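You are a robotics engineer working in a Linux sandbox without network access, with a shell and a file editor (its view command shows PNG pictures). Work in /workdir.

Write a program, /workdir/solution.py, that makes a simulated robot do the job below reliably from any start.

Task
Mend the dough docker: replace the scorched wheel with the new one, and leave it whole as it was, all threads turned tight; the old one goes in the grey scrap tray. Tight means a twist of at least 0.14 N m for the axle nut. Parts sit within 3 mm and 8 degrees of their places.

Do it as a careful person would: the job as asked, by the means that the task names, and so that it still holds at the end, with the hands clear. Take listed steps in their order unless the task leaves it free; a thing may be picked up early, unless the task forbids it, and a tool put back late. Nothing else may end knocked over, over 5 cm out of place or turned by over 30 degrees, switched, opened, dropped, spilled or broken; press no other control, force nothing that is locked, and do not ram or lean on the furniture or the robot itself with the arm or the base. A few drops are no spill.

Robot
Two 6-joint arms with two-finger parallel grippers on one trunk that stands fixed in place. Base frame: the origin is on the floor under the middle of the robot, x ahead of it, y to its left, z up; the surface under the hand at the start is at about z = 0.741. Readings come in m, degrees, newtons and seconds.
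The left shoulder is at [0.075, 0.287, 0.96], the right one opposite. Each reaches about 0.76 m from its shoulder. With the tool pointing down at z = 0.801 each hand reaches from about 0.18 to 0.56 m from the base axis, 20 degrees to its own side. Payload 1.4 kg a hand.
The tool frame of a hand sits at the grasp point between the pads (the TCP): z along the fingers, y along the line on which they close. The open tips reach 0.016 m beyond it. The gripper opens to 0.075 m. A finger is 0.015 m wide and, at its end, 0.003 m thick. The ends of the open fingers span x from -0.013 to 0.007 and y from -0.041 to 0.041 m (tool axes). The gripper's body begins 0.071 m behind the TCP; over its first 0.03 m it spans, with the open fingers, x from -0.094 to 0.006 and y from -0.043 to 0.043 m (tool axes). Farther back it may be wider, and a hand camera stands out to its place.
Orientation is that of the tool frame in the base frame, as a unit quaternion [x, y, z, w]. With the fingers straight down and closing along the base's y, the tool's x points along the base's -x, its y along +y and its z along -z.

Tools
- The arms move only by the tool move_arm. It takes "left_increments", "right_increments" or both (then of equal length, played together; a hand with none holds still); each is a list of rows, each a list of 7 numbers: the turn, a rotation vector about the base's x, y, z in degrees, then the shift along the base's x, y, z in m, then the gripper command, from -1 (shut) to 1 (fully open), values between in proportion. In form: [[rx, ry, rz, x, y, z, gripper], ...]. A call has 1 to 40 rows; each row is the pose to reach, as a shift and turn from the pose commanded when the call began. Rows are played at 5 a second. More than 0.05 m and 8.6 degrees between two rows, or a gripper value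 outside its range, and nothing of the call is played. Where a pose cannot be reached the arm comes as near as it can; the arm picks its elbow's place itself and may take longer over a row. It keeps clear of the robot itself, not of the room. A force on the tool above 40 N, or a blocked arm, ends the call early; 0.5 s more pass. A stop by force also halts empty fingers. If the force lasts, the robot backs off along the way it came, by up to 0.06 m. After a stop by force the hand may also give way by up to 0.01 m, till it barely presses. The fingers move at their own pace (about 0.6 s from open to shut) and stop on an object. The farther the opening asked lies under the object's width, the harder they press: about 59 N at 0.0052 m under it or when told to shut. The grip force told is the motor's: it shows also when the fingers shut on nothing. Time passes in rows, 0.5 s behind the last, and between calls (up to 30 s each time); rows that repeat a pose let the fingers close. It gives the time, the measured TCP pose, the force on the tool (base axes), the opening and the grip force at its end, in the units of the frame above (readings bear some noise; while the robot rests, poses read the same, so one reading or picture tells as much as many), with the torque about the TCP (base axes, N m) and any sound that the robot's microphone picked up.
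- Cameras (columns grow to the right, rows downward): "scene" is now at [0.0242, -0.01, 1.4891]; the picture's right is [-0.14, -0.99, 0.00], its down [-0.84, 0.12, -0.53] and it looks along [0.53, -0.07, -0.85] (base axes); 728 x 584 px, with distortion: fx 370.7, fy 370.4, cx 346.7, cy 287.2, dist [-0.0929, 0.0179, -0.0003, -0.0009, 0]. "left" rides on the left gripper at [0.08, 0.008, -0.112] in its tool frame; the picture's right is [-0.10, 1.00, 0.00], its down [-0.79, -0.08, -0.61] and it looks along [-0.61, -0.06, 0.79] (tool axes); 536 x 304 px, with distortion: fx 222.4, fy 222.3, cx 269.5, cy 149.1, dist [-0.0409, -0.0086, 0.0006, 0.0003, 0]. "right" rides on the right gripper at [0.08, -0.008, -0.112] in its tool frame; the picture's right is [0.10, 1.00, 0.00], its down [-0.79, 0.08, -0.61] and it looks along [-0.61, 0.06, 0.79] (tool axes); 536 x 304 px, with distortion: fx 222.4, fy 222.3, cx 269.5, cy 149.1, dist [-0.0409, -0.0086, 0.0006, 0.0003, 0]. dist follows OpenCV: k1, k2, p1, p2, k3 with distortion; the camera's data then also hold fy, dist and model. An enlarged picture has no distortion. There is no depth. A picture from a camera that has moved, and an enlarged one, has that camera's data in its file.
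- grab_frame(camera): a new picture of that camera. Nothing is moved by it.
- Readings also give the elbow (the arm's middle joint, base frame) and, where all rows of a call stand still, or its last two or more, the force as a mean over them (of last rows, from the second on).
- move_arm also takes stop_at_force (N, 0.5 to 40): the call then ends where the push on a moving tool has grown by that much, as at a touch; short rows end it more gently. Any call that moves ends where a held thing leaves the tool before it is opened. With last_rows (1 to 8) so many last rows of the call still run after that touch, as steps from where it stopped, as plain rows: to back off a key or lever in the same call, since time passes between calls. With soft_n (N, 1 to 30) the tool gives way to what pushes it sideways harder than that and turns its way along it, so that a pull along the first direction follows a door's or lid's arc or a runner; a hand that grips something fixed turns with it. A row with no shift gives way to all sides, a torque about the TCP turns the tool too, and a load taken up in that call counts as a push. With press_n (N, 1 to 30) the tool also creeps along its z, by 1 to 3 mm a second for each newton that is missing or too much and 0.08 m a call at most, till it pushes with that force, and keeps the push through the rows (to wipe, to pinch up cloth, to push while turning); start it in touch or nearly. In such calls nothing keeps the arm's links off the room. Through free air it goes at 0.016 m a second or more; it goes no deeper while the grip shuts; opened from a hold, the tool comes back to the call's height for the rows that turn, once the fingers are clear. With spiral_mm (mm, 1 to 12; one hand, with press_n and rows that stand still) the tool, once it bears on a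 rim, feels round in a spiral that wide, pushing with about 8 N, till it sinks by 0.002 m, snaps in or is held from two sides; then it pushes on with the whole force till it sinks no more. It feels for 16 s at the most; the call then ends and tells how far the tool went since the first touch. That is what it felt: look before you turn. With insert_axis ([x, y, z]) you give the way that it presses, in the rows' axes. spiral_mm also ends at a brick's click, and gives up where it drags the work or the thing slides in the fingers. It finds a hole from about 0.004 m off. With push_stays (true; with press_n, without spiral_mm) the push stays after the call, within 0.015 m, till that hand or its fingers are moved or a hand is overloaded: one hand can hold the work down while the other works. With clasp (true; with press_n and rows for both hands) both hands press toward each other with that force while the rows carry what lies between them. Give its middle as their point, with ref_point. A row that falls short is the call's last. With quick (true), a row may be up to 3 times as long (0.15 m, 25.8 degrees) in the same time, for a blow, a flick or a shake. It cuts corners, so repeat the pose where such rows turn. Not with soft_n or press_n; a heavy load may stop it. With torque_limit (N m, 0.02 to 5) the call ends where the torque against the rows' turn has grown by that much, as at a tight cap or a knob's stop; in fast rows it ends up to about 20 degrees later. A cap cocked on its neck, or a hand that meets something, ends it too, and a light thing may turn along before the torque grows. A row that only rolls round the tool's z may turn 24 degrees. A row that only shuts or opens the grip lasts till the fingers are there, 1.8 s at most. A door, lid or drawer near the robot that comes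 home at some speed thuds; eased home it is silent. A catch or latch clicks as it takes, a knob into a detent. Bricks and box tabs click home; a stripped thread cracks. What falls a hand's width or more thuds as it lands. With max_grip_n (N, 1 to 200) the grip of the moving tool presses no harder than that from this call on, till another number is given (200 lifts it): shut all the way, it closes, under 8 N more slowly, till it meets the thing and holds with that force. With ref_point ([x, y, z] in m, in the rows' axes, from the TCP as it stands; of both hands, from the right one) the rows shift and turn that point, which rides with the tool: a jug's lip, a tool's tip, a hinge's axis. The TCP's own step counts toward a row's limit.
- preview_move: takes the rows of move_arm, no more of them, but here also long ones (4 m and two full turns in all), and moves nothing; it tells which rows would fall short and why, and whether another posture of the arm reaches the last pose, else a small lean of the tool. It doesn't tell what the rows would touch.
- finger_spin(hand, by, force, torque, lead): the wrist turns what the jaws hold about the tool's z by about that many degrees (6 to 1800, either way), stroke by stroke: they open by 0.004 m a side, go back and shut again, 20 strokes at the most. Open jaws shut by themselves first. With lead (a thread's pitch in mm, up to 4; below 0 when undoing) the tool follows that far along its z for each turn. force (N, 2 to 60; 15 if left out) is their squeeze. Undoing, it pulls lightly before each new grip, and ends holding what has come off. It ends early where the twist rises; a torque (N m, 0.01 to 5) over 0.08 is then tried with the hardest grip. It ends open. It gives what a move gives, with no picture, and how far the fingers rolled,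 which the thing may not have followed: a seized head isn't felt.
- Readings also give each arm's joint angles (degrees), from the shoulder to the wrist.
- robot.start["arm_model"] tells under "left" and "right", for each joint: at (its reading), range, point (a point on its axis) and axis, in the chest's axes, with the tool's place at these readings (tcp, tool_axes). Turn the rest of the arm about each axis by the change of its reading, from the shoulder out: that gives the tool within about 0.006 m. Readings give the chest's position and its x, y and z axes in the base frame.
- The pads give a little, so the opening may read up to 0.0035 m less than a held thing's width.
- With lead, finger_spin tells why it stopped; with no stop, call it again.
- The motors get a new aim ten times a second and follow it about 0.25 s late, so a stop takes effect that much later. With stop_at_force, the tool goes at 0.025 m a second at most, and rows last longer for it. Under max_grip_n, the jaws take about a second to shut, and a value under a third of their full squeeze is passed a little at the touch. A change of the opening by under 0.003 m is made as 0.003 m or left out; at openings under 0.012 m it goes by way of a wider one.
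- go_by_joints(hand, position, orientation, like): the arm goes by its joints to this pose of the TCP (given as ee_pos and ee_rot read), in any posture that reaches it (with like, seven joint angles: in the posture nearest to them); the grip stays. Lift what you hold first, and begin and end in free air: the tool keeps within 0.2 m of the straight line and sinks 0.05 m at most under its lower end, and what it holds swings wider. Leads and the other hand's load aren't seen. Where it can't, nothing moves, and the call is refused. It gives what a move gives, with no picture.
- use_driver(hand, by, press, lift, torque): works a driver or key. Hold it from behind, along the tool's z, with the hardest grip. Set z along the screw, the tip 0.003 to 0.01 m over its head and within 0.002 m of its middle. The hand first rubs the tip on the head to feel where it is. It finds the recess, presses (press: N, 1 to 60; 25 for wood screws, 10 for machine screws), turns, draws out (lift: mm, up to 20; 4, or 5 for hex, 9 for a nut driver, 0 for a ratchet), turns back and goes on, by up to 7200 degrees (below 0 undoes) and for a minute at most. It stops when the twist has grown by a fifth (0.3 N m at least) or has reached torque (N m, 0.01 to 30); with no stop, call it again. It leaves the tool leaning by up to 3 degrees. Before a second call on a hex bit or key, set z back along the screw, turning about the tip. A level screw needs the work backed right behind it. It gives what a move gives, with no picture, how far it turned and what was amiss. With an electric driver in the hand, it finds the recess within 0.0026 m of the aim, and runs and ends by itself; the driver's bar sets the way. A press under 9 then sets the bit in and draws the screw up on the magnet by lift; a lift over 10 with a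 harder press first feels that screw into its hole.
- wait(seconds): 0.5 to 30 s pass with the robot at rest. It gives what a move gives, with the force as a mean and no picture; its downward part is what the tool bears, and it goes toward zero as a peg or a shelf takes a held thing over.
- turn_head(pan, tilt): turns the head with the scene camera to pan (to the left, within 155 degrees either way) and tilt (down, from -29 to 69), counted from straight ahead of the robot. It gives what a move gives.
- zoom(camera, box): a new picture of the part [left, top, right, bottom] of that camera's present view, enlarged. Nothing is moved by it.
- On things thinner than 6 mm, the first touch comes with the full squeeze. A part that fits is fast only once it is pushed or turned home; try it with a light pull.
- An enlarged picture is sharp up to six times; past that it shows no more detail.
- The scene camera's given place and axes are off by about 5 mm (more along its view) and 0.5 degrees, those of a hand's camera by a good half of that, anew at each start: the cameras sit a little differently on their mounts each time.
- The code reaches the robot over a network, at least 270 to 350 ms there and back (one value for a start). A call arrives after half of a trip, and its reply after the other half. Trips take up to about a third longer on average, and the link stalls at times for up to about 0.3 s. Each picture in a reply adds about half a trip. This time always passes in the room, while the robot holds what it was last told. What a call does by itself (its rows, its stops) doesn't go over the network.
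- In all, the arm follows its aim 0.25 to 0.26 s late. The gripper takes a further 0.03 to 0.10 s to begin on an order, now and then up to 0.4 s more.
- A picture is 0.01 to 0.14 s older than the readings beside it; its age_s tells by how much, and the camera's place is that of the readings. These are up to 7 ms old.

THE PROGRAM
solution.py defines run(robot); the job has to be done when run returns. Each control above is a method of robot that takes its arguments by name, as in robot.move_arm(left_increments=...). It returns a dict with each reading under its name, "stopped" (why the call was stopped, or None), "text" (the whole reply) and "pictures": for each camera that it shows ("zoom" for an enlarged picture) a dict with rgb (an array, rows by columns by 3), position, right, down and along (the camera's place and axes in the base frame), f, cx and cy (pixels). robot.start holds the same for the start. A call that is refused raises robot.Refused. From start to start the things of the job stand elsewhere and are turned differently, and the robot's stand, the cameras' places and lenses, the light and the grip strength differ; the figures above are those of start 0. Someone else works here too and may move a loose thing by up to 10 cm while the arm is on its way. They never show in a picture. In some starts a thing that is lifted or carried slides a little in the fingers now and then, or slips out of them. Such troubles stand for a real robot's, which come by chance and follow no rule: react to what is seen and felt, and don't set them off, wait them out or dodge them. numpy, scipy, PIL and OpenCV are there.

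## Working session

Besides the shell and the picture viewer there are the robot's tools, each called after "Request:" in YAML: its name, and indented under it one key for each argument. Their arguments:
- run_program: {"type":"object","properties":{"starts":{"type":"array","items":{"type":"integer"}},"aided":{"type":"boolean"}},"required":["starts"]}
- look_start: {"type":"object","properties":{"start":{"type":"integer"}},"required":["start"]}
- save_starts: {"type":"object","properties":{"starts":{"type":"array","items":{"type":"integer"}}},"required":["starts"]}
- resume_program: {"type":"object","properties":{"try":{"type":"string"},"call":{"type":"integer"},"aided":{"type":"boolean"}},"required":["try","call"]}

Start 0 reads:
clock: 0.0
left_ee_pos: [0.2563, 0.1031, 1.0304]
left_ee_rot: [0.001, 1.0, -0.016, 0.015]
left_ft_force: [0.9, 0.2, -0.5]
left_moment: [0.0, -0.03, -0.01]
left_width: 0.075
left_finger_force: 0.1
left_joint angles: [39.1, 7.2, 0.0, 85.1, 85.2, 89.6, 39.0]
left_elbow: [0.1011, 0.2659, 1.222]
right_ee_pos: [0.2557, -0.095, 1.0297]
right_ee_rot: [-0.002, 1.0, 0.004, 0.0]
right_ft_force: [0.2, 0.5, -0.3]
right_moment: [0.0, -0.05, 0.0]
right_width: 0.075
right_finger_force: 0.0
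right_joint angles: [40.4, 10.3, 0.0, 82.0, 87.5, 89.6, 40.2]
right_elbow: [0.1111, -0.2571, 1.2198]
chest position: [0.0001, -0.0002, 0.9599]
chest axes: [[1.0, 0.0001, 0.0], [-0.0001, 1.0, 0.0], [0.0, 0.0, 1.0]]
head pan, tilt: [-8.1, 57.9]
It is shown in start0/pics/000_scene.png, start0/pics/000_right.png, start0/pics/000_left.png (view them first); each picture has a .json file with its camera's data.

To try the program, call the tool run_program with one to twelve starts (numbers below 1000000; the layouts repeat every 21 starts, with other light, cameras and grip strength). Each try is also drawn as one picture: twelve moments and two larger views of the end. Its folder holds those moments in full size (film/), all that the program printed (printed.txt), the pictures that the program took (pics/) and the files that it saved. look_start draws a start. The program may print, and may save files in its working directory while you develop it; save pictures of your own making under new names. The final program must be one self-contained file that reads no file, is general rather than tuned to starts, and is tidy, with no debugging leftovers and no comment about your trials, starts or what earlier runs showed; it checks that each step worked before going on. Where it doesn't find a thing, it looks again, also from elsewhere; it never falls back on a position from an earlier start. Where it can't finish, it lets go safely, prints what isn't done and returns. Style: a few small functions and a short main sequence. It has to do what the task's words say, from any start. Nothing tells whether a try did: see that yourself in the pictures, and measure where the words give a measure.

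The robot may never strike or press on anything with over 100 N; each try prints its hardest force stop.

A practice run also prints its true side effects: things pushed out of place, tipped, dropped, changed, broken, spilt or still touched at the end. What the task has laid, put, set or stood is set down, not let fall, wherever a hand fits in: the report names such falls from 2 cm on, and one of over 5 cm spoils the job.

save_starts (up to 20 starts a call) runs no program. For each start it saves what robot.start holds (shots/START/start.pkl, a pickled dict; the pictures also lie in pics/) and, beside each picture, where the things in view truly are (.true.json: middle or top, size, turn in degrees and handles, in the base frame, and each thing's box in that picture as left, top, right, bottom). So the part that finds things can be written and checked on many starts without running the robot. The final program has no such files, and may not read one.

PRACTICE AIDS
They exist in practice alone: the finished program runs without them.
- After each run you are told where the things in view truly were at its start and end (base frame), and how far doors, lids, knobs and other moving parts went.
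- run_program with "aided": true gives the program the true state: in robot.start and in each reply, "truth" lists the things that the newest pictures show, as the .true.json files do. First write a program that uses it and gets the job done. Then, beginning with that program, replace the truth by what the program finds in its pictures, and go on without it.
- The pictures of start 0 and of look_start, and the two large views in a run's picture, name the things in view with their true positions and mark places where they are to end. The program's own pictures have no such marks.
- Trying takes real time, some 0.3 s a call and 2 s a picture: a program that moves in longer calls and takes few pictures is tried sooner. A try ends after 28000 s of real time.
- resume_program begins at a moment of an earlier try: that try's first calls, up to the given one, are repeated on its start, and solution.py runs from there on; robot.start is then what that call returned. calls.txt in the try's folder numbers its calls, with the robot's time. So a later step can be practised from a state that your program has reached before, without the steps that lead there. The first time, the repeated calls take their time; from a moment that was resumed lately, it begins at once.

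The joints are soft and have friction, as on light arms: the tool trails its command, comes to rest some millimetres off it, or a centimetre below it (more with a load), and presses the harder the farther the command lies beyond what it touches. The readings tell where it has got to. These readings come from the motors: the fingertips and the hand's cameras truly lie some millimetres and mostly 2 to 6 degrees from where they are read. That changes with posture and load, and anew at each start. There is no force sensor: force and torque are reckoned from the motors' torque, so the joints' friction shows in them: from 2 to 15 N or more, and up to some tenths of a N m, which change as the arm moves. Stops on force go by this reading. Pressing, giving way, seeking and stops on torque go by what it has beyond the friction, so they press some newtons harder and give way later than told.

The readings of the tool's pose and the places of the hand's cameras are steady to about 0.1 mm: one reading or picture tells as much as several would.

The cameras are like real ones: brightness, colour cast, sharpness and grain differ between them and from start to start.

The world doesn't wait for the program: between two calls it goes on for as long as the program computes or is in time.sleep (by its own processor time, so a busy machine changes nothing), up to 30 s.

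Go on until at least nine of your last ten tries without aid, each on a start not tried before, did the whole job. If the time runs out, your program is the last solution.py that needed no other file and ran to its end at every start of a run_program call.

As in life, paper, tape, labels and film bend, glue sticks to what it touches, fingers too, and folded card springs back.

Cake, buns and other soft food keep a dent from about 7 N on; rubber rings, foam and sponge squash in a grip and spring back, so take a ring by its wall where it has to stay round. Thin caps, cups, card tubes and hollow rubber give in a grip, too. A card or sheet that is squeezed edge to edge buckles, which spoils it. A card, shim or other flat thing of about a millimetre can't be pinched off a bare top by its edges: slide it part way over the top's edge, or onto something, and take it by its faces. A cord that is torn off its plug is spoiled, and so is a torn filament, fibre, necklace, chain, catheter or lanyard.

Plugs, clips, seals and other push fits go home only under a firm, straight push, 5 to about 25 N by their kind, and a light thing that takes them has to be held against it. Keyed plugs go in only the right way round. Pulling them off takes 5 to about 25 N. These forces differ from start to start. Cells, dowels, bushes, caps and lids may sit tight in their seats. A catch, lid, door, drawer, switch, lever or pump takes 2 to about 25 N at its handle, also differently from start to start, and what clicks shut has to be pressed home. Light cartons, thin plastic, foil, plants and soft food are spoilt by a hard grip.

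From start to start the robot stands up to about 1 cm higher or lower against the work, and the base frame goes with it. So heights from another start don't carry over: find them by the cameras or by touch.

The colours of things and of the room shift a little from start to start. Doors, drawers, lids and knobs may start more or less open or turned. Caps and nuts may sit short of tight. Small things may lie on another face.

```bash
cd /workdir; ls -laR . | head -50; cat start0/pics/*.json
```

```text
.:
total 16
drwxr-xr-x  4 agent agent 4096 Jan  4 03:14 .
drwxr-xr-x 22 root  root  4096 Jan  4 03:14 ..
drwxr-xr-x  2 agent agent 4096 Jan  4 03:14 pics
drwxr-xr-x  3 agent agent 4096 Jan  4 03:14 start0

./pics:
total 8
drwxr-xr-x 2 agent agent 4096 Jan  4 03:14 .
drwxr-xr-x 4 agent agent 4096 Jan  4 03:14 ..

./start0:
total 12
drwxr-xr-x 3 agent agent 4096 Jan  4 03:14 .
drwxr-xr-x 4 agent agent 4096 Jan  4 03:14 ..
drwxr-xr-x 2 agent agent 4096 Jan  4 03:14 pics

./start0/pics:
total 960
drwxr-xr-x 2 agent agent   4096 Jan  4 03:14 .
drwxr-xr-x 3 agent agent   4096 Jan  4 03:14 ..
-rw-r--r-- 1 agent agent    276 Jan  1  1970 000_left.json
-rw-r--r-- 1 agent agent 200366 Jan  1  1970 000_left.png
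-rw-r--r-- 1 agent agent    275 Jan  1  1970 000_right.json
-rw-r--r-- 1 agent agent 221741 Jan  1  1970 000_right.png
-rw-r--r-- 1 agent agent    275 Jan  1  1970 000_scene.json
-rw-r--r-- 1 agent agent 533959 Jan  1  1970 000_scene.png
{"position": [0.1737, 0.115, 1.1395], "right": [0.101, 0.9945, -0.029], "down": [0.7689, -0.0595, 0.6366], "along": [0.6314, -0.0866, -0.7706], "f": 222.4, "cx": 269.5, "cy": 149.1, "fy": 222.3, "dist": [-0.0409, -0.0086, 0.0006, 0.0003, 0], "model": "radial", "age_s": 0.048}{"position": [0.1755, -0.1051, 1.1429], "right": [-0.0991, 0.995, 0.0086], "down": [0.7876, 0.0732, 0.6117], "along": [0.608, 0.0674, -0.791], "f": 222.4, "cx": 269.5, "cy": 149.1, "fy": 222.3, "dist": [-0.0409, -0.0086, 0.0006, 0.0003, 0], "model": "radial", "age_s": 0.037}{"position": [0.0242, -0.01, 1.4891], "right": [-0.1411, -0.99, 0.0], "down": [-0.8386, 0.1195, -0.5315], "along": [0.5262, -0.075, -0.8471], "f": 370.7, "cx": 346.7, "cy": 287.2, "fy": 370.4, "dist": [-0.0929, 0.0179, -0.0003, -0.0009, 0], "model": "radial", "age_s": 0.044}
```

View /workdir/start0/pics/000_scene.png

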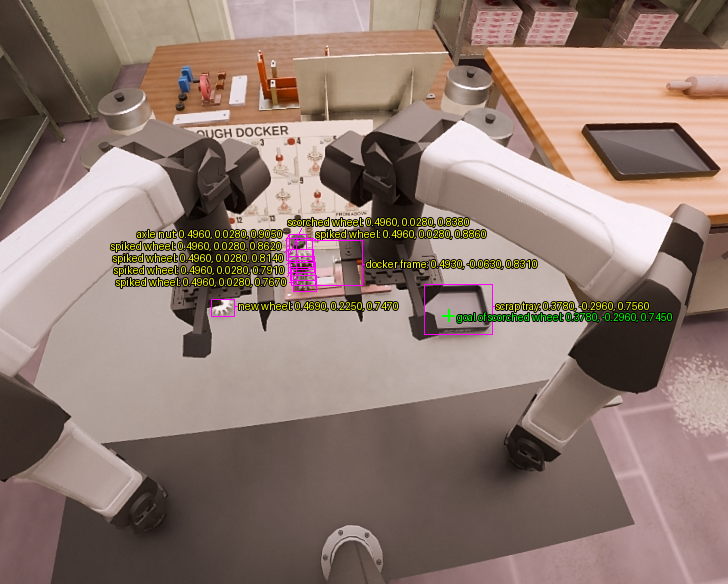

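View /workdir/start0/pics/000_right.png

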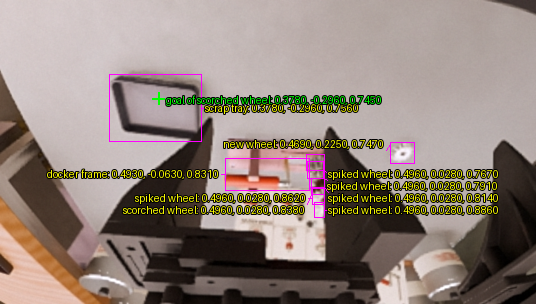

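View /workdir/start0/pics/000_left.png

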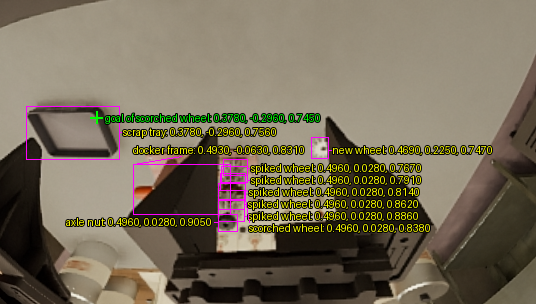

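Request:
save_starts:
  starts: [0,1,2,3,4,5,6,7,8,9,10,11,12,13,14,15,16,17,18,19]

```text
shots/0: start.pkl, pics/000_scene.true.json, pics/000_right.true.json, pics/000_left.true.json
shots/1: start.pkl, pics/000_scene.true.json, pics/000_right.true.json, pics/000_left.true.json
shots/2: start.pkl, pics/000_scene.true.json, pics/000_right.true.json, pics/000_left.true.json
shots/3: start.pkl, pics/000_scene.true.json, pics/000_right.true.json, pics/000_left.true.json
shots/4: start.pkl, pics/000_scene.true.json, pics/000_right.true.json, pics/000_left.true.json
shots/5: start.pkl, pics/000_scene.true.json, pics/000_right.true.json, pics/000_left.true.json
shots/6: start.pkl, pics/000_scene.true.json, pics/000_right.true.json, pics/000_left.true.json
shots/7: start.pkl, pics/000_scene.true.json, pics/000_right.true.json, pics/000_left.true.json
shots/8: start.pkl, pics/000_scene.true.json, pics/000_right.true.json, pics/000_left.true.json
shots/9: start.pkl, pics/000_scene.true.json, pics/000_right.true.json, pics/000_left.true.json
shots/10: start.pkl, pics/000_scene.true.json, pics/000_right.true.json, pics/000_left.true.json
shots/11: start.pkl, pics/000_scene.true.json, pics/000_right.true.json, pics/000_left.true.json
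shots/12: start.pkl, pics/000_scene.true.json, pics/000_right.true.json, pics/000_left.true.json
shots/13: start.pkl, pics/000_scene.true.json, pics/000_right.true.json, pics/000_left.true.json
shots/14: start.pkl, pics/000_scene.true.json, pics/000_right.true.json, pics/000_left.true.json
shots/15: start.pkl, pics/000_scene.true.json, pics/000_right.true.json, pics/000_left.true.json
shots/16: start.pkl, pics/000_scene.true.json, pics/000_right.true.json, pics/000_left.true.json
shots/17: start.pkl, pics/000_scene.true.json, pics/000_right.true.json, pics/000_left.true.json
shots/18: start.pkl, pics/000_scene.true.json, pics/000_right.true.json, pics/000_left.true.json
shots/19: start.pkl, pics/000_scene.true.json, pics/000_right.true.json, pics/000_left.true.json
```

Request:
look_start:
  start: 1

```text
clock: 0.0
left_ee_pos: [0.3073, 0.3018, 1.031]
left_ee_rot: [-0.001, 1.0, 0.003, 0.002]
left_ft_force: [-0.5, 0.8, -0.4]
left_moment: [0.02, 0.02, -0.01]
left_width: 0.075
left_finger_force: 0.0
left_joint angles: [-0.2, 5.0, 0.0, 87.7, 87.1, 90.3, -0.1]
left_elbow: [0.103, 0.3, 1.2232]
right_ee_pos: [0.243, -0.1231, 1.0315]
right_ee_rot: [-0.003, 1.0, 0.003, -0.002]
right_ft_force: [0.4, 0.6, -0.8]
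right_moment: [0.0, 0.02, -0.02]
right_width: 0.075
right_finger_force: 0.1
right_joint angles: [37.8, 4.4, 0.0, 88.3, 87.2, 89.6, 37.4]
right_elbow: [0.0918, -0.275, 1.223]
chest position: [-0.0001, 0.0001, 0.96]
chest axes: [[1.0, 0.0, 0.0], [0.0, 1.0, 0.0], [0.0, 0.0, 1.0]]
head pan, tilt: [-8.9, 57.8]
pictures: runs/002_start1/pics/000_scene.png, runs/002_start1/pics/000_right.png, runs/002_start1/pics/000_left.png
```

```bash
cd /workdir; cat shots/0/pics/000_scene.true.json; echo; ls shots/0 shots/0/pics; python3 -c "
import pickle
d=pickle.load(open('shots/0/start.pkl','rb'))
for k,v in d.items():
    if k=='pictures':
        for c,p in v.items(): print(c,{a:(b.shape if a=='rgb' else b) for a,b in p.items()})
    else: print(k,':',v)
"; nproc; free -g; python3 -c "import cv2,scipy,numpy;print(cv2.__version__,scipy.__version__,numpy.__version__)"; pip list 2>/dev/null
```

```text
{"time_s": 0.0, "things": [{"name": "spiked wheel", "centre": [0.496, 0.028, 0.767], "size": [0.054, 0.054, 0.012], "yaw": -92.0, "tilt": 0, "foot_top_z": [0.761, 0.773], "box": [293, 275, 316, 291]}, {"name": "spiked wheel", "centre": [0.496, 0.028, 0.791], "size": [0.054, 0.054, 0.012], "yaw": -92.0, "tilt": 0, "foot_top_z": [0.785, 0.797], "box": [291, 269, 315, 285]}, {"name": "spiked wheel", "centre": [0.496, 0.028, 0.814], "size": [0.054, 0.054, 0.012], "yaw": -92.0, "tilt": 0, "foot_top_z": [0.808, 0.82], "box": [290, 262, 315, 280]}, {"name": "new wheel", "centre": [0.469, 0.225, 0.747], "size": [0.054, 0.054, 0.012], "yaw": 34.0, "tilt": 0, "foot_top_z": [0.741, 0.753], "box": [211, 299, 234, 316]}, {"name": "spiked wheel", "centre": [0.496, 0.028, 0.862], "size": [0.054, 0.054, 0.012], "yaw": -92.0, "tilt": 0, "foot_top_z": [0.856, 0.868], "box": [288, 249, 313, 267]}, {"name":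 "spiked wheel", "centre": [0.496, 0.028, 0.886], "size": [0.054, 0.054, 0.012], "yaw": -92.0, "tilt": 0, "foot_top_z": [0.88, 0.892], "box": [286, 238, 312, 260]}, {"name": "axle nut", "centre": [0.496, 0.028, 0.905], "size": [0.032, 0.032, 0.018], "yaw": -106.0, "tilt": 0, "foot_top_z": [0.896, 0.914], "box": [289, 234, 306, 249]}, {"name": "scorched wheel", "centre": [0.496, 0.028, 0.838], "size": [0.054, 0.054, 0.012], "yaw": -92.0, "tilt": 0, "foot_top_z": [0.832, 0.844], "box": [288, 256, 314, 272]}, {"name": "grey scrap tray", "top": [0.378, -0.296, 0.745], "size": [0.132, 0.092], "yaw": -96.0}, {"name": "docker frame", "centre": [0.493, -0.063, 0.831], "size": [0.209, 0.026, 0.156], "yaw": -92.0, "tilt": 0, "foot_top_z": [0.753, 0.909], "box": [296, 240, 362, 285]}, {"name": "scrap tray", "centre": [0.378, -0.296, 0.756], "size": [0.15, 0.11, 0.03], "yaw": -96.0, "tilt": 0, "foot_top_z": [0.741, 0.771], "box": [424, 284, 492, 334]}]}
shots/0:
pics
start.pkl

shots/0/pics:
000_left.json
000_left.png
000_left.true.json
000_right.json
000_right.png
000_right.true.json
000_scene.json
000_scene.png
000_scene.true.json
stopped : None
text : clock: 0.0
left_ee_pos: [0.2563, 0.1031, 1.0304]
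left_ee_rot: [0.001, 1.0, -0.016, 0.015]
left_ft_force: [0.9, 0.2, -0.5]
left_moment: [0.0, -0.03, -0.01]
left_width: 0.075
left_finger_force: 0.1
left_joint angles: [39.1, 7.2, 0.0, 85.1, 85.2, 89.6, 39.0]
left_elbow: [0.1011, 0.2659, 1.222]
right_ee_pos: [0.2557, -0.095, 1.0297]
right_ee_rot: [-0.002, 1.0, 0.004, 0.0]
right_ft_force: [0.2, 0.5, -0.3]
right_moment: [0.0, -0.05, 0.0]
right_width: 0.075
right_finger_force: 0.0
right_joint angles: [40.4, 10.3, 0.0, 82.0, 87.5, 89.6, 40.2]
right_elbow: [0.1111, -0.2571, 1.2198]
chest position: [0.0001, -0.0002, 0.9599]
chest axes: [[1.0, 0.0001, 0.0], [-0.0001, 1.0, 0.0], [0.0, 0.0, 1.0]]
head pan, tilt: [-8.1, 57.9]
clock : 0.0
left_ee_pos : [0.2563, 0.1031, 1.0304]
left_ee_rot : [0.001, 1.0, -0.016, 0.015]
left_ft_force : [0.9, 0.2, -0.5]
left_moment : [0.0, -0.03, -0.01]
left_width : 0.075
left_finger_force : 0.1
left_joint angles : [39.1, 7.2, 0.0, 85.1, 85.2, 89.6, 39.0]
left_elbow : [0.1011, 0.2659, 1.222]
right_ee_pos : [0.2557, -0.095, 1.0297]
right_ee_rot : [-0.002, 1.0, 0.004, 0.0]
right_ft_force : [0.2, 0.5, -0.3]
right_moment : [0.0, -0.05, 0.0]
right_width : 0.075
right_finger_force : 0.0
right_joint angles : [40.4, 10.3, 0.0, 82.0, 87.5, 89.6, 40.2]
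right_elbow : [0.1111, -0.2571, 1.2198]
chest position : [0.0001, -0.0002, 0.9599]
chest axes : [[1.0, 0.0001, 0.0], [-0.0001, 1.0, 0.0], [0.0, 0.0, 1.0]]
head pan, tilt : [-8.1, 57.9]
scene {'position': array([ 0.0242, -0.01  ,  1.4891]), 'right': array([-0.1411, -0.99  ,  0.    ]), 'down': array([-0.8386,  0.1195, -0.5315]), 'along': array([ 0.5262, -0.075 , -0.8471]), 'f': 370.7, 'cx': 346.7, 'cy': 287.2, 'fy': 370.4, 'dist': array([-0.0929,  0.0179, -0.0003, -0.0009,  0.    ]), 'model': 'radial', 'age_s': 0.044, 'rgb': (584, 728, 3)}
right {'position': array([ 0.1755, -0.1051,  1.1429]), 'right': array([-0.0991,  0.995 ,  0.0086]), 'down': array([0.7876, 0.0732, 0.6117]), 'along': array([ 0.608 ,  0.0674, -0.791 ]), 'f': 222.4, 'cx': 269.5, 'cy': 149.1, 'fy': 222.3, 'dist': array([-0.0409, -0.0086,  0.0006,  0.0003,  0.    ]), 'model': 'radial', 'age_s': 0.037, 'rgb': (304, 536, 3)}
left {'position': array([0.1737, 0.115 , 1.1395]), 'right': array([ 0.101 ,  0.9945, -0.029 ]), 'down': array([ 0.7689, -0.0595,  0.6366]), 'along': array([ 0.6314, -0.0866, -0.7706]), 'f': 222.4, 'cx': 269.5, 'cy': 149.1, 'fy': 222.3, 'dist': array([-0.0409, -0.0086,  0.0006,  0.0003,  0.    ]), 'model': 'radial', 'age_s': 0.048, 'rgb': (304, 536, 3)}
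arm_model : {'left': {'at': [39.15, 7.2, 0.0, 85.11, 85.21, 89.64, 39.04], 'range': [[-148.0, 173.0], [-88.0, 118.0], [0.0, 0.0], [2.0, 175.0], [-88.0, 88.0], [2.0, 178.0], [-118.0, 118.0]], 'point': [[0.06, 0.3, -0.0409], [0.0755, 0.2874, 0.0], [0.0755, 0.2874, 0.0], [0.1011, 0.2665, 0.2619], [0.2929, 0.1104, 0.312], [0.326, 0.0835, 0.2398], [0.2964, 0.1072, 0.2028]], 'axis': [[0.0, 0.0, -1.0], [0.6313, 0.7755, 0.0], [0.0, 0.0, 0.0], [0.6313, 0.7755, 0.0], [0.6313, 0.7755, 0.0], [0.7748, -0.6308, 0.0434], [-0.0297, 0.0323, 0.999]], 'slides': [False, False, False, False, False, False, False], 'tcp': [0.2563, 0.1031, 0.0706], 'tool_axes': [[-0.9996, 0.0016, -0.0298], [0.0025, 0.9995, -0.0323], [0.0297, -0.0323, -0.999]]}, 'right': {'at': [40.37, 10.28, 0.0, 82.0, 87.45, 89.64, 40.22], 'range': [[-148.0, 173.0], [-88.0, 118.0], [0.0, 0.0], [2.0, 175.0], [-88.0, 88.0], [2.0, 178.0], [-118.0, 118.0]], 'point': [[0.06, -0.3, -0.0409], [0.0752, -0.287, 0.0], [0.0752, -0.287, 0.0], [0.1111, -0.2565, 0.2598], [0.2994, -0.0964, 0.31], [0.3298, -0.0706, 0.2362], [0.2997, -0.0959, 0.2007]], 'axis': [[0.0, 0.0, 1.0], [-0.6477, 0.7619, 0.0], [0.0, 0.0, 0.0], [-0.6477, 0.7619, 0.0], [-0.6477, 0.7619, 0.0], [-0.7618, -0.6477, -0.0048], [-0.0004, 0.0079, -1.0]], 'slides': [False, False, False, False, False, False, False], 'tcp': [0.2556, -0.095, 0.0697], 'tool_axes': [[-1.0, -0.0026, 0.0004], [-0.0026, 1.0, 0.0079], [-0.0004, 0.0079, -1.0]]}}
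2
               total        used        free      shared  buff/cache   available
Mem:               3           0           3           0           0           3
Swap:              0           0           0
4.12.0 1.16.1 2.3.5
```

View /workdir/runs/002_start1/pics/000_scene.png

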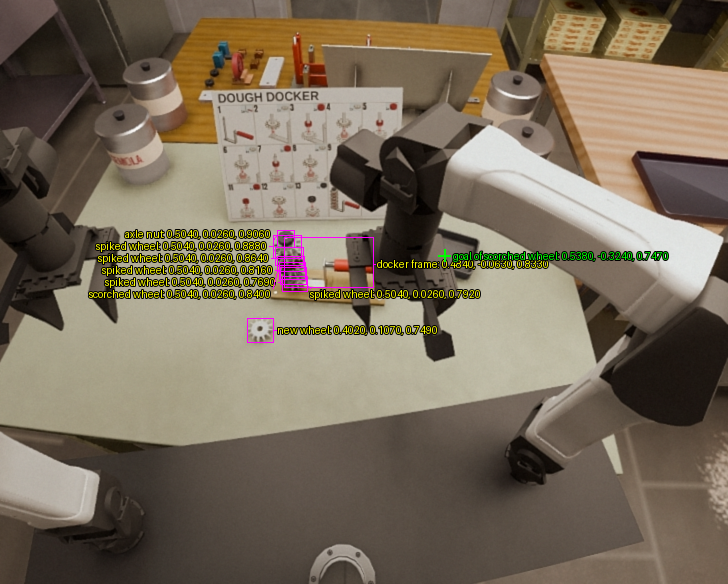

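```bash
cd /workdir; cat > /tmp/lay.py <<'E'
import json,pickle,glob
for s in range(20):
    T={}
    for c in ['scene','left','right']:
        for t in json.load(open(f'shots/{s}/pics/000_{c}.true.json'))['things']:
            T[(t['name'],tuple(t.get('centre',t.get('top'))))]=t
    d=pickle.load(open(f'shots/{s}/start.pkl','rb'))
    print('==',s,d['left_ee_pos'],d['right_ee_pos'],d['head pan, tilt'])
    print('   wheels',sorted((k[1][2],k[0][:2],t['yaw']) for k,t in T.items() if k[0] in('spiked wheel','scorched wheel')))
    for k,t in sorted(T.items()):
        if k[0] not in('spiked wheel','scorched wheel','grey scrap tray'): print('  ',k,t['size'],t['yaw'],t.get('tilt'))
E
python3 /tmp/lay.py
cat > solution.py <<'E'
import numpy as np
def run(robot):
    s=robot.start
    L=np.array(s['left_ee_pos']);R=np.array(s['right_ee_pos'])
    dl=np.array([0.25,0.36,1.05])-L; dr=np.array([0.25,-0.36,1.05])-R
    n=10
    r=robot.move_arm(left_increments=[[0,0,0,*(dl*(i+1)/n),1] for i in range(n)],right_increments=[[0,0,0,*(dr*(i+1)/n),1] for i in range(n)])
    print(r['text'], list(r['pictures']))
    r=robot.grab_frame(camera='scene')
    for b in ([200,80,420,230],[210,85,310,160],[300,85,410,160],[210,150,310,225],[300,150,410,225],[240,210,400,340],[260,220,330,300],[235,305,285,355]):
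        r=robot.zoom(camera='scene',box=b)
        print(r['text'],{k:(v.shape if k=='rgb' else v) for k,v in r['pictures']['zoom'].items()})
E
```

```text
== 0 [0.2563, 0.1031, 1.0304] [0.2557, -0.095, 1.0297] [-8.1, 57.9]
   wheels [(0.767, 'sp', -92.0), (0.791, 'sp', -92.0), (0.814, 'sp', -92.0), (0.838, 'sc', -92.0), (0.862, 'sp', -92.0), (0.886, 'sp', -92.0)]
   ('axle nut', (0.496, 0.028, 0.905)) [0.032, 0.032, 0.018] -106.0 0
   ('docker frame', (0.493, -0.063, 0.831)) [0.209, 0.026, 0.156] -92.0 0
   ('new wheel', (0.469, 0.225, 0.747)) [0.054, 0.054, 0.012] 34.0 0
   ('scrap tray', (0.378, -0.296, 0.756)) [0.15, 0.11, 0.03] -96.0 0
== 1 [0.3073, 0.3018, 1.031] [0.243, -0.1231, 1.0315] [-8.9, 57.8]
   wheels [(0.769, 'sp', -103.0), (0.792, 'sp', -103.0), (0.816, 'sp', -103.0), (0.84, 'sc', -103.0), (0.864, 'sp', -103.0), (0.888, 'sp', -103.0)]
   ('axle nut', (0.504, 0.026, 0.906)) [0.032, 0.032, 0.018] -103.0 0
   ('docker frame', (0.484, -0.063, 0.833)) [0.209, 0.026, 0.156] -103.0 0
   ('new wheel', (0.402, 0.107, 0.749)) [0.054, 0.054, 0.012] -163.0 0
== 2 [0.2412, 0.1324, 1.0339] [0.3983, -0.3002, 0.8833] [-8.5, 45.5]
   wheels [(0.771, 'sp', -100.0), (0.795, 'sp', -100.0), (0.818, 'sp', -100.0), (0.842, 'sc', -100.0), (0.866, 'sp', -100.0), (0.89, 'sp', -100.0)]
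   ('axle nut', (0.505, 0.076, 0.91)) [0.032, 0.032, 0.018] -144.0 0
   ('docker frame', (0.489, -0.013, 0.835)) [0.209, 0.026, 0.156] -100.0 0
   ('new wheel', (0.452, 0.359, 0.751)) [0.054, 0.054, 0.012] -28.0 0
   ('scrap tray', (0.477, -0.29, 0.76)) [0.15, 0.11, 0.03] -82.0 0
   ('spacer', (0.505, 0.076, 0.783)) [0.025, 0.025, 0.012] -100.0 0
   ('spacer', (0.505, 0.076, 0.807)) [0.025, 0.025, 0.012] -100.0 0
   ('spacer', (0.505, 0.076, 0.83)) [0.025, 0.025, 0.012] -100.0 0
   ('spacer', (0.505, 0.076, 0.854)) [0.025, 0.025, 0.012] -100.0 0
   ('spacer', (0.505, 0.076, 0.878)) [0.025, 0.025, 0.012] -100.0 0
== 3 [0.3046, 0.1403, 1.0223] [0.2631, -0.077, 1.0216] [1.1, 58.4]
   wheels [(0.759, 'sp', -82.0), (0.783, 'sp', -82.0), (0.806, 'sp', -82.0), (0.83, 'sc', -82.0), (0.854, 'sp', -82.0), (0.878, 'sp', -82.0)]
   ('axle nut', (0.503, 0.106, 0.898)) [0.032, 0.032, 0.018] 88.0 0
   ('docker frame', (0.515, 0.016, 0.823)) [0.209, 0.026, 0.156] -82.0 0
   ('new wheel', (0.36, 0.224, 0.739)) [0.054, 0.054, 0.012] 109.0 0
   ('scrap tray', (0.432, -0.24, 0.748)) [0.15, 0.11, 0.03] -55.0 0
== 4 [0.2953, 0.155, 1.0249] [0.2579, -0.0932, 1.0245] [7.3, 59.7]
   wheels [(0.762, 'sp', -90.0), (0.786, 'sp', -90.0), (0.809, 'sp', -90.0), (0.833, 'sc', -90.0), (0.857, 'sp', -90.0), (0.881, 'sp', -90.0)]
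   ('axle nut', (0.476, 0.077, 0.9)) [0.032, 0.032, 0.018] 145.0 0
   ('docker frame', (0.476, -0.014, 0.826)) [0.209, 0.026, 0.156] -90.0 0
   ('docker leaflet', (0.691, 0.116, 0.869)) [0.42, 0.193, 0.265] -70.0 0
   ('new wheel', (0.445, 0.319, 0.742)) [0.054, 0.054, 0.012] 83.0 0
   ('scrap tray', (0.407, -0.231, 0.751)) [0.15, 0.11, 0.03] -62.0 0
== 5 [0.3147, 0.2391, 1.0285] [0.3993, -0.2998, 0.8833] [-6.0, 56.7]
   wheels [(0.765, 'sp', -97.0), (0.789, 'sp', -97.0), (0.813, 'sp', -97.0), (0.837, 'sc', -97.0), (0.86, 'sp', -97.0), (0.884, 'sp', -97.0)]
   ('axle nut', (0.535, 0.144, 0.902)) [0.032, 0.032, 0.018] -97.0 0
   ('docker frame', (0.524, 0.054, 0.829)) [0.209, 0.026, 0.156] -97.0 0
   ('new wheel', (0.621, 0.134, 0.745)) [0.054, 0.054, 0.012] -121.0 0
   ('scrap tray', (0.453, -0.179, 0.754)) [0.15, 0.11, 0.03] -122.0 0
   ('spacer', (0.535, 0.144, 0.777)) [0.025, 0.025, 0.012] -97.0 0
   ('spacer', (0.535, 0.144, 0.801)) [0.025, 0.025, 0.012] -97.0 0
   ('spacer', (0.535, 0.144, 0.825)) [0.025, 0.025, 0.012] -97.0 0
   ('spacer', (0.535, 0.144, 0.849)) [0.025, 0.025, 0.012] -97.0 0
   ('spacer', (0.535, 0.144, 0.872)) [0.025, 0.025, 0.012] -97.0 0
== 6 [0.3188, 0.233, 1.0308] [0.399, -0.2998, 0.8837] [-7.9, 62.5]
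   wheels [(0.769, 'sp', -92.0), (0.793, 'sp', -92.0), (0.817, 'sp', -92.0), (0.84, 'sc', -92.0), (0.864, 'sp', -92.0), (0.888, 'sp', -92.0)]
   ('axle nut', (0.495, 0.125, 0.907)) [0.032, 0.032, 0.018] -165.0 0
   ('docker frame', (0.491, 0.035, 0.833)) [0.209, 0.026, 0.156] -92.0 0
   ('new wheel', (0.394, 0.229, 0.749)) [0.054, 0.054, 0.012] -105.0 0
   ('scrap tray', (0.504, -0.209, 0.758)) [0.15, 0.11, 0.03] -96.0 0
   ('spacer', (0.495, 0.125, 0.781)) [0.025, 0.025, 0.012] -92.0 0
   ('spacer', (0.495, 0.125, 0.805)) [0.025, 0.025, 0.012] -92.0 0
   ('spacer', (0.495, 0.125, 0.828)) [0.025, 0.025, 0.012] -92.0 0
   ('spacer', (0.495, 0.125, 0.852)) [0.025, 0.025, 0.012] -92.0 0
   ('spacer', (0.495, 0.125, 0.876)) [0.025, 0.025, 0.012] -92.0 0
== 7 [0.2877, 0.1721, 1.0275] [0.3928, -0.3001, 0.8838] [-2.9, 55.9]
   wheels [(0.764, 'sp', -79.0), (0.788, 'sp', -79.0), (0.812, 'sp', -79.0), (0.836, 'sc', -79.0), (0.86, 'sp', -79.0), (0.884, 'sp', -79.0)]
   ('axle nut', (0.456, 0.136, 0.901)) [0.032, 0.032, 0.018] -79.0 0
   ('docker frame', (0.473, 0.047, 0.828)) [0.209, 0.026, 0.156] -79.0 0
   ('new wheel', (0.557, 0.09, 0.745)) [0.054, 0.054, 0.012] 123.0 0
   ('scrap tray', (0.627, -0.084, 0.754)) [0.15, 0.11, 0.03] -106.0 0
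   ('spacer', (0.456, 0.136, 0.776)) [0.025, 0.025, 0.012] -79.0 0
   ('spacer', (0.456, 0.136, 0.8)) [0.025, 0.025, 0.012] -79.0 0
   ('spacer', (0.456, 0.136, 0.824)) [0.025, 0.025, 0.012] -79.0 0
   ('spacer', (0.456, 0.136, 0.848)) [0.025, 0.025, 0.012] -79.0 0
   ('spacer', (0.456, 0.136, 0.872)) [0.025, 0.025, 0.012] -79.0 0
== 8 [0.3001, 0.2993, 0.8912] [0.3982, -0.3013, 0.8831] [20.8, 61.8]
   wheels [(0.773, 'sp', -82.0), (0.797, 'sp', -82.0), (0.821, 'sp', -82.0), (0.845, 'sc', -82.0), (0.868, 'sp', -82.0), (0.892, 'sp', -82.0)]
   ('axle nut', (0.442, 0.272, 0.91)) [0.032, 0.032, 0.018] -82.0 0
   ('docker frame', (0.455, 0.182, 0.837)) [0.209, 0.026, 0.156] -82.0 0
   ('new wheel', (0.342, 0.093, 0.753)) [0.054, 0.054, 0.012] -69.0 0
   ('scrap tray', (0.561, -0.059, 0.762)) [0.15, 0.11, 0.03] -92.0 0
   ('spacer', (0.442, 0.272, 0.785)) [0.025, 0.025, 0.012] -82.0 0
   ('spacer', (0.442, 0.272, 0.809)) [0.025, 0.025, 0.012] -82.0 0
   ('spacer', (0.442, 0.272, 0.833)) [0.025, 0.025, 0.012] -82.0 0
   ('spacer', (0.442, 0.272, 0.856)) [0.025, 0.025, 0.012] -82.0 0
   ('spacer', (0.442, 0.272, 0.88)) [0.025, 0.025, 0.012] -82.0 0
== 9 [0.3079, 0.2488, 1.0202] [0.2671, -0.067, 1.0201] [7.5, 57.6]
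   wheels [(0.757, 'sp', -84.0), (0.781, 'sp', -84.0), (0.805, 'sp', -84.0), (0.829, 'sc', -84.0), (0.852, 'sp', -84.0), (0.876, 'sp', -84.0)]
   ('axle nut', (0.493, 0.117, 0.896)) [0.032, 0.032, 0.018] -22.0 0
   ('docker frame', (0.502, 0.027, 0.821)) [0.209, 0.026, 0.156] -84.0 0
   ('new wheel', (0.476, 0.375, 0.737)) [0.054, 0.054, 0.012] -143.0 0
   ('scrap tray', (0.486, -0.209, 0.746)) [0.15, 0.11, 0.03] -109.0 0
== 10 [0.2791, 0.1837, 1.0265] [0.3978, -0.3004, 0.8834] [2.2, 55.4]
   wheels [(0.763, 'sp', -86.0), (0.787, 'sp', -86.0), (0.811, 'sp', -86.0), (0.835, 'sc', -86.0), (0.859, 'sp', -86.0), (0.883, 'sp', -86.0)]
   ('axle nut', (0.468, 0.119, 0.901)) [0.032, 0.032, 0.018] -115.0 0
   ('docker frame', (0.475, 0.029, 0.827)) [0.209, 0.026, 0.156] -86.0 0
   ('new wheel', (0.586, 0.137, 0.743)) [0.054, 0.054, 0.012] 51.0 0
   ('scrap tray', (0.62, -0.191, 0.752)) [0.15, 0.11, 0.03] -72.0 0
   ('spacer', (0.468, 0.119, 0.775)) [0.025, 0.025, 0.012] -86.0 0
   ('spacer', (0.468, 0.119, 0.799)) [0.025, 0.025, 0.012] -86.0 0
   ('spacer', (0.468, 0.119, 0.823)) [0.025, 0.025, 0.012] -86.0 0
   ('spacer', (0.468, 0.119, 0.847)) [0.025, 0.025, 0.012] -86.0 0
   ('spacer', (0.468, 0.119, 0.871)) [0.025, 0.025, 0.012] -86.0 0
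== 11 [0.2941, 0.2655, 1.0332] [0.3928, -0.3022, 0.884] [6.6, 55.0]
   wheels [(0.77, 'sp', -86.0), (0.794, 'sp', -86.0), (0.818, 'sp', -86.0), (0.841, 'sc', -86.0), (0.865, 'sp', -86.0), (0.889, 'sp', -86.0)]
   ('axle nut', (0.537, 0.246, 0.908)) [0.032, 0.032, 0.018] -127.0 0
   ('docker frame', (0.543, 0.156, 0.834)) [0.209, 0.026, 0.156] -86.0 0
   ('new wheel', (0.386, 0.367, 0.75)) [0.054, 0.054, 0.012] 162.0 0
   ('scrap tray', (0.463, -0.106, 0.759)) [0.15, 0.11, 0.03] -94.0 0
   ('spacer', (0.537, 0.246, 0.782)) [0.025, 0.025, 0.012] -86.0 0
   ('spacer', (0.537, 0.246, 0.806)) [0.025, 0.025, 0.012] -86.0 0
   ('spacer', (0.537, 0.246, 0.83)) [0.025, 0.025, 0.012] -86.0 0
   ('spacer', (0.537, 0.246, 0.853)) [0.025, 0.025, 0.012] -86.0 0
   ('spacer', (0.537, 0.246, 0.877)) [0.025, 0.025, 0.012] -86.0 0
== 12 [0.2503, 0.4755, 1.0281] [0.252, -0.1078, 1.029] [-10.2, 57.6]
   wheels [(0.766, 'sp', -96.0), (0.79, 'sp', -96.0), (0.814, 'sp', -96.0), (0.837, 'sc', -96.0), (0.861, 'sp', -96.0), (0.885, 'sp', -96.0)]
   ('axle nut', (0.529, 0.075, 0.905)) [0.032, 0.032, 0.018] -4.0 0
   ('docker frame', (0.519, -0.015, 0.83)) [0.209, 0.026, 0.156] -96.0 0
   ('new wheel', (0.458, 0.195, 0.746)) [0.054, 0.054, 0.012] 64.0 0
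   ('scrap tray', (0.462, -0.234, 0.755)) [0.15, 0.11, 0.03] -111.0 0
== 13 [0.2962, 0.1517, 1.023] [0.2604, -0.0857, 1.0219] [-9.3, 59.1]
   wheels [(0.759, 'sp', -90.0), (0.783, 'sp', -90.0), (0.807, 'sp', -90.0), (0.831, 'sc', -90.0), (0.854, 'sp', -90.0), (0.878, 'sp', -90.0)]
   ('axle nut', (0.497, 0.092, 0.898)) [0.032, 0.032, 0.018] 101.0 0
   ('docker frame', (0.497, 0.001, 0.823)) [0.209, 0.026, 0.156] -90.0 0
   ('new wheel', (0.425, 0.167, 0.739)) [0.054, 0.054, 0.012] -103.0 0
   ('scrap tray', (0.52, -0.258, 0.748)) [0.15, 0.11, 0.03] -54.0 0
== 14 [0.2937, 0.1583, 1.022] [0.2509, -0.1107, 1.0218] [-2.2, 59.2]
   wheels [(0.759, 'sp', -99.0), (0.782, 'sp', -99.0), (0.806, 'sp', -99.0), (0.83, 'sc', -99.0), (0.854, 'sp', -99.0), (0.878, 'sp', -99.0)]
   ('axle nut', (0.526, 0.089, 0.897)) [0.032, 0.032, 0.018] -157.0 0
   ('docker frame', (0.511, 0.0, 0.823)) [0.209, 0.026, 0.156] -99.0 0
   ('new wheel', (0.446, 0.072, 0.739)) [0.054, 0.054, 0.012] -144.0 0
   ('scrap tray', (0.36, -0.224, 0.748)) [0.15, 0.11, 0.03] -87.0 0
== 15 [0.2721, 0.2862, 1.0338] [0.3983, -0.3007, 0.8834] [27.5, 61.4]
   wheels [(0.772, 'sp', -77.0), (0.796, 'sp', -77.0), (0.82, 'sp', -77.0), (0.844, 'sc', -77.0), (0.868, 'sp', -77.0), (0.892, 'sp', -77.0)]
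   ('axle nut', (0.434, 0.311, 0.909)) [0.032, 0.032, 0.018] -77.0 0
   ('docker frame', (0.455, 0.223, 0.836)) [0.209, 0.026, 0.156] -77.0 0
   ('new wheel', (0.453, 0.432, 0.752)) [0.054, 0.054, 0.012] 103.0 0
   ('scrap tray', (0.478, -0.001, 0.761)) [0.15, 0.11, 0.03] -73.0 0
   ('spacer', (0.434, 0.311, 0.784)) [0.025, 0.025, 0.012] -77.0 0
   ('spacer', (0.434, 0.311, 0.808)) [0.025, 0.025, 0.012] -77.0 0
   ('spacer', (0.434, 0.311, 0.832)) [0.025, 0.025, 0.012] -77.0 0
== 16 [0.3324, 0.277, 1.0248] [0.3992, -0.3026, 0.8834] [2.6, 57.7]
   wheels [(0.762, 'sp', -93.0), (0.786, 'sp', -93.0), (0.809, 'sp', -93.0), (0.833, 'sc', -93.0), (0.857, 'sp', -93.0), (0.881, 'sp', -93.0)]
   ('axle nut', (0.51, 0.171, 0.899)) [0.032, 0.032, 0.018] 83.0 0
   ('docker frame', (0.505, 0.08, 0.826)) [0.209, 0.026, 0.156] -93.0 0
   ('new wheel', (0.554, 0.3, 0.742)) [0.054, 0.054, 0.012] -35.0 0
   ('scrap tray', (0.429, -0.122, 0.751)) [0.15, 0.11, 0.03] -89.0 0
   ('spacer', (0.51, 0.171, 0.774)) [0.025, 0.025, 0.012] -93.0 0
   ('spacer', (0.51, 0.171, 0.797)) [0.025, 0.025, 0.012] -93.0 0
   ('spacer', (0.51, 0.171, 0.821)) [0.025, 0.025, 0.012] -93.0 0
   ('spacer', (0.51, 0.171, 0.845)) [0.025, 0.025, 0.012] -93.0 0
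   ('spacer', (0.51, 0.171, 0.869)) [0.025, 0.025, 0.012] -93.0 0
== 17 [0.2989, 0.3436, 1.0325] [0.399, -0.3024, 0.8831] [23.4, 53.7]
   wheels [(0.769, 'sp', -78.0), (0.793, 'sp', -78.0), (0.817, 'sp', -78.0), (0.841, 'sc', -78.0), (0.865, 'sp', -78.0), (0.889, 'sp', -78.0)]
   ('axle nut', (0.539, 0.232, 0.907)) [0.032, 0.032, 0.018] 107.0 0
   ('docker frame', (0.558, 0.143, 0.833)) [0.209, 0.026, 0.156] -78.0 0
   ('new wheel', (0.438, 0.44, 0.749)) [0.054, 0.054, 0.012] 44.0 0
   ('spacer', (0.539, 0.232, 0.781)) [0.025, 0.025, 0.012] -78.0 0
   ('spacer', (0.539, 0.232, 0.805)) [0.025, 0.025, 0.012] -78.0 0
   ('spacer', (0.539, 0.232, 0.829)) [0.025, 0.025, 0.012] -78.0 0
   ('spacer', (0.539, 0.232, 0.853)) [0.025, 0.025, 0.012] -78.0 0
   ('spacer', (0.539, 0.232, 0.877)) [0.025, 0.025, 0.012] -78.0 0
== 18 [0.3103, 0.2441, 1.0225] [0.3979, -0.2996, 0.8834] [13.9, 54.5]
   wheels [(0.759, 'sp', -82.0), (0.783, 'sp', -82.0), (0.807, 'sp', -82.0), (0.831, 'sc', -82.0), (0.854, 'sp', -82.0), (0.878, 'sp', -82.0)]
   ('axle nut', (0.518, 0.175, 0.896)) [0.032, 0.032, 0.018] -82.0 0
   ('docker frame', (0.531, 0.085, 0.823)) [0.209, 0.026, 0.156] -82.0 0
   ('new wheel', (0.576, 0.282, 0.739)) [0.054, 0.054, 0.012] 98.0 0
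   ('scrap tray', (0.488, -0.166, 0.748)) [0.15, 0.11, 0.03] -89.0 0
   ('spacer', (0.518, 0.175, 0.771)) [0.025, 0.025, 0.012] -82.0 0
   ('spacer', (0.518, 0.175, 0.795)) [0.025, 0.025, 0.012] -82.0 0
   ('spacer', (0.518, 0.175, 0.819)) [0.025, 0.025, 0.012] -82.0 0
   ('spacer', (0.518, 0.175, 0.843)) [0.025, 0.025, 0.012] -82.0 0
   ('spacer', (0.518, 0.175, 0.866)) [0.025, 0.025, 0.012] -82.0 0
== 19 [0.2569, 0.3037, 1.0307] [0.3991, -0.3017, 0.8832] [7.1, 62.3]
   wheels [(0.768, 'sp', -82.0), (0.792, 'sp', -82.0), (0.816, 'sp', -82.0), (0.839, 'sc', -82.0), (0.863, 'sp', -82.0), (0.887, 'sp', -82.0)]
   ('axle nut', (0.442, 0.251, 0.905)) [0.032, 0.032, 0.018] 20.0 0
   ('docker frame', (0.454, 0.161, 0.832)) [0.209, 0.026, 0.156] -82.0 0
   ('new wheel', (0.263, 0.268, 0.748)) [0.054, 0.054, 0.012] 133.0 0
   ('scrap tray', (0.561, -0.075, 0.757)) [0.15, 0.11, 0.03] -79.0 0
   ('spacer', (0.442, 0.251, 0.78)) [0.025, 0.025, 0.012] -82.0 0
   ('spacer', (0.442, 0.251, 0.804)) [0.025, 0.025, 0.012] -82.0 0
   ('spacer', (0.442, 0.251, 0.828)) [0.025, 0.025, 0.012] -82.0 0
   ('spacer', (0.442, 0.251, 0.851)) [0.025, 0.025, 0.012] -82.0 0
   ('spacer', (0.442, 0.251, 0.875)) [0.025, 0.025, 0.012] -82.0 0
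```

Request:
run_program:
  starts: [1]

```text
start 1: the program ran to its end; ended at 6 s after 10 calls; force stops 0; side effects: none; picture: runs/003_start1/film.png
truly, at the start (base frame, m): spiked wheel middle [0.504, 0.026, 0.769], turned -103.0 degrees; spiked wheel middle [0.504, 0.026, 0.792], turned -103.0 degrees; spiked wheel middle [0.504, 0.026, 0.816], turned -103.0 degrees; new wheel middle [0.402, 0.107, 0.749], turned -163.0 degrees; spiked wheel middle [0.504, 0.026, 0.864], turned -103.0 degrees; spiked wheel middle [0.504, 0.026, 0.888], turned -103.0 degrees; axle nut middle [0.504, 0.026, 0.906], turned -103.0 degrees; scorched wheel middle [0.504, 0.026, 0.84], turned -103.0 degrees; grey scrap tray top [0.538, -0.324, 0.747], turned -119.0 degrees; docker frame middle [0.484, -0.063, 0.833], turned -103.0 degrees
truly, at the end (base frame, m): spiked wheel middle [0.504, 0.026, 0.769], turned -103.0 degrees; spiked wheel middle [0.504, 0.026, 0.792], turned -103.0 degrees; spiked wheel middle [0.504, 0.026, 0.816], turned -103.0 degrees; new wheel middle [0.402, 0.107, 0.749], turned -163.0 degrees; spiked wheel middle [0.504, 0.026, 0.864], turned -103.0 degrees; spiked wheel middle [0.504, 0.026, 0.888], turned -103.0 degrees; axle nut middle [0.504, 0.026, 0.906], turned -103.0 degrees; scorched wheel middle [0.504, 0.026, 0.84], turned -103.0 degrees; grey scrap tray top [0.538, -0.324, 0.747], turned -119.0 degrees; docker frame middle [0.484, -0.063, 0.833], turned -103.0 degrees; scrap tray middle [0.538, -0.324, 0.758], turned -119.0 degrees
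0.0, 0.0, 1.0]]
head pan, tilt: [-8.9, 57.8] []
3.20 times; it has an f, cx and cy of its own {'position': array([ 0.0242, -0.011 ,  1.4892]), 'right': array([-0.1549, -0.9879,  0.    ]), 'down': array([-0.8359,  0.1311, -0.5329]), 'along': array([ 0.5265, -0.0826, -0.8462]), 'f': 1273.7, 'cx': 486.3, 'cy': 726.2, 'age_s': 0.109, 'rgb': (581, 728, 3)}
6.98 times; it has an f, cx and cy of its own {'position': array([ 0.0242, -0.011 ,  1.4892]), 'right': array([-0.1549, -0.9879,  0.    ]), 'down': array([-0.8359,  0.1311, -0.5329]), 'along': array([ 0.5265, -0.0826, -0.8462]), 'f': 2781.2, 'cx': 986.4, 'cy': 1470.3, 'age_s': 0.108, 'rgb': (581, 728, 3)}
6.45 times; it has an f, cx and cy of its own {'position': array([ 0.0242, -0.011 ,  1.4892]), 'right': array([-0.1549, -0.9879,  0.    ]), 'down': array([-0.8359,  0.1311, -0.5329]), 'along': array([ 0.5265, -0.0826, -0.8462]), 'f': 2566.8, 'cx': 308.1, 'cy': 1374.2, 'age_s': 0.12, 'rgb': (581, 728, 3)}
7.09 times; it has an f, cx and cy of its own {'position': array([ 0.0242, -0.011 ,  1.4892]), 'right': array([-0.1549, -0.9879,  0.    ]), 'down': array([-0.8359,  0.1311, -0.5329]), 'along': array([ 0.5265, -0.0826, -0.8462]), 'f': 2822.6, 'cx': 988.8, 'cy': 1008.6, 'age_s': 0.098, 'rgb': (581, 728, 3)}
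6.53 times; it has an f, cx and cy of its own {'position': array([ 0.0242, -0.011 ,  1.4892]), 'right': array([-0.1549, -0.9879,  0.    ]), 'down': array([-0.8359,  0.1311, -0.5329]), 'along': array([ 0.5265, -0.0826, -0.8462]), 'f': 2599.9, 'cx': 308.3, 'cy': 948.2, 'age_s': 0.097, 'rgb': (581, 728, 3)}
4.43 times; it has an f, cx and cy of its own {'position': array([ 0.0242, -0.011 ,  1.4892]), 'right': array([-0.1549, -0.9879,  0.    ]), 'down': array([-0.8359,  0.1311, -0.5329]), 'along': array([ 0.5265, -0.0826, -0.8462]), 'f': 1762.4, 'cx': 483.5, 'cy': 345.3, 'age_s': 0.116, 'rgb': (581, 728, 3)}
7.21 times; it has an f, cx and cy of its own {'position': array([ 0.0242, -0.011 ,  1.4892]), 'right': array([-0.1549, -0.9879,  0.    ]), 'down': array([-0.8359,  0.1311, -0.5329]), 'along': array([ 0.5265, -0.0826, -0.8462]), 'f': 2870.5, 'cx': 738.6, 'cy': 487.9, 'age_s': 0.114, 'rgb': (581, 728, 3)}
11.47 times; it has an f, cx and cy of its own {'position': array([ 0.0242, -0.011 ,  1.4892]), 'right': array([-0.1549, -0.9879,  0.    ]), 'down': array([-0.8359,  0.1311, -0.5329]), 'along': array([ 0.5265, -0.0826, -0.8462]), 'f': 4565.7, 'cx': 1364.4, 'cy': -205.2, 'age_s': 0.09, 'rgb': (581, 728, 3)}
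```

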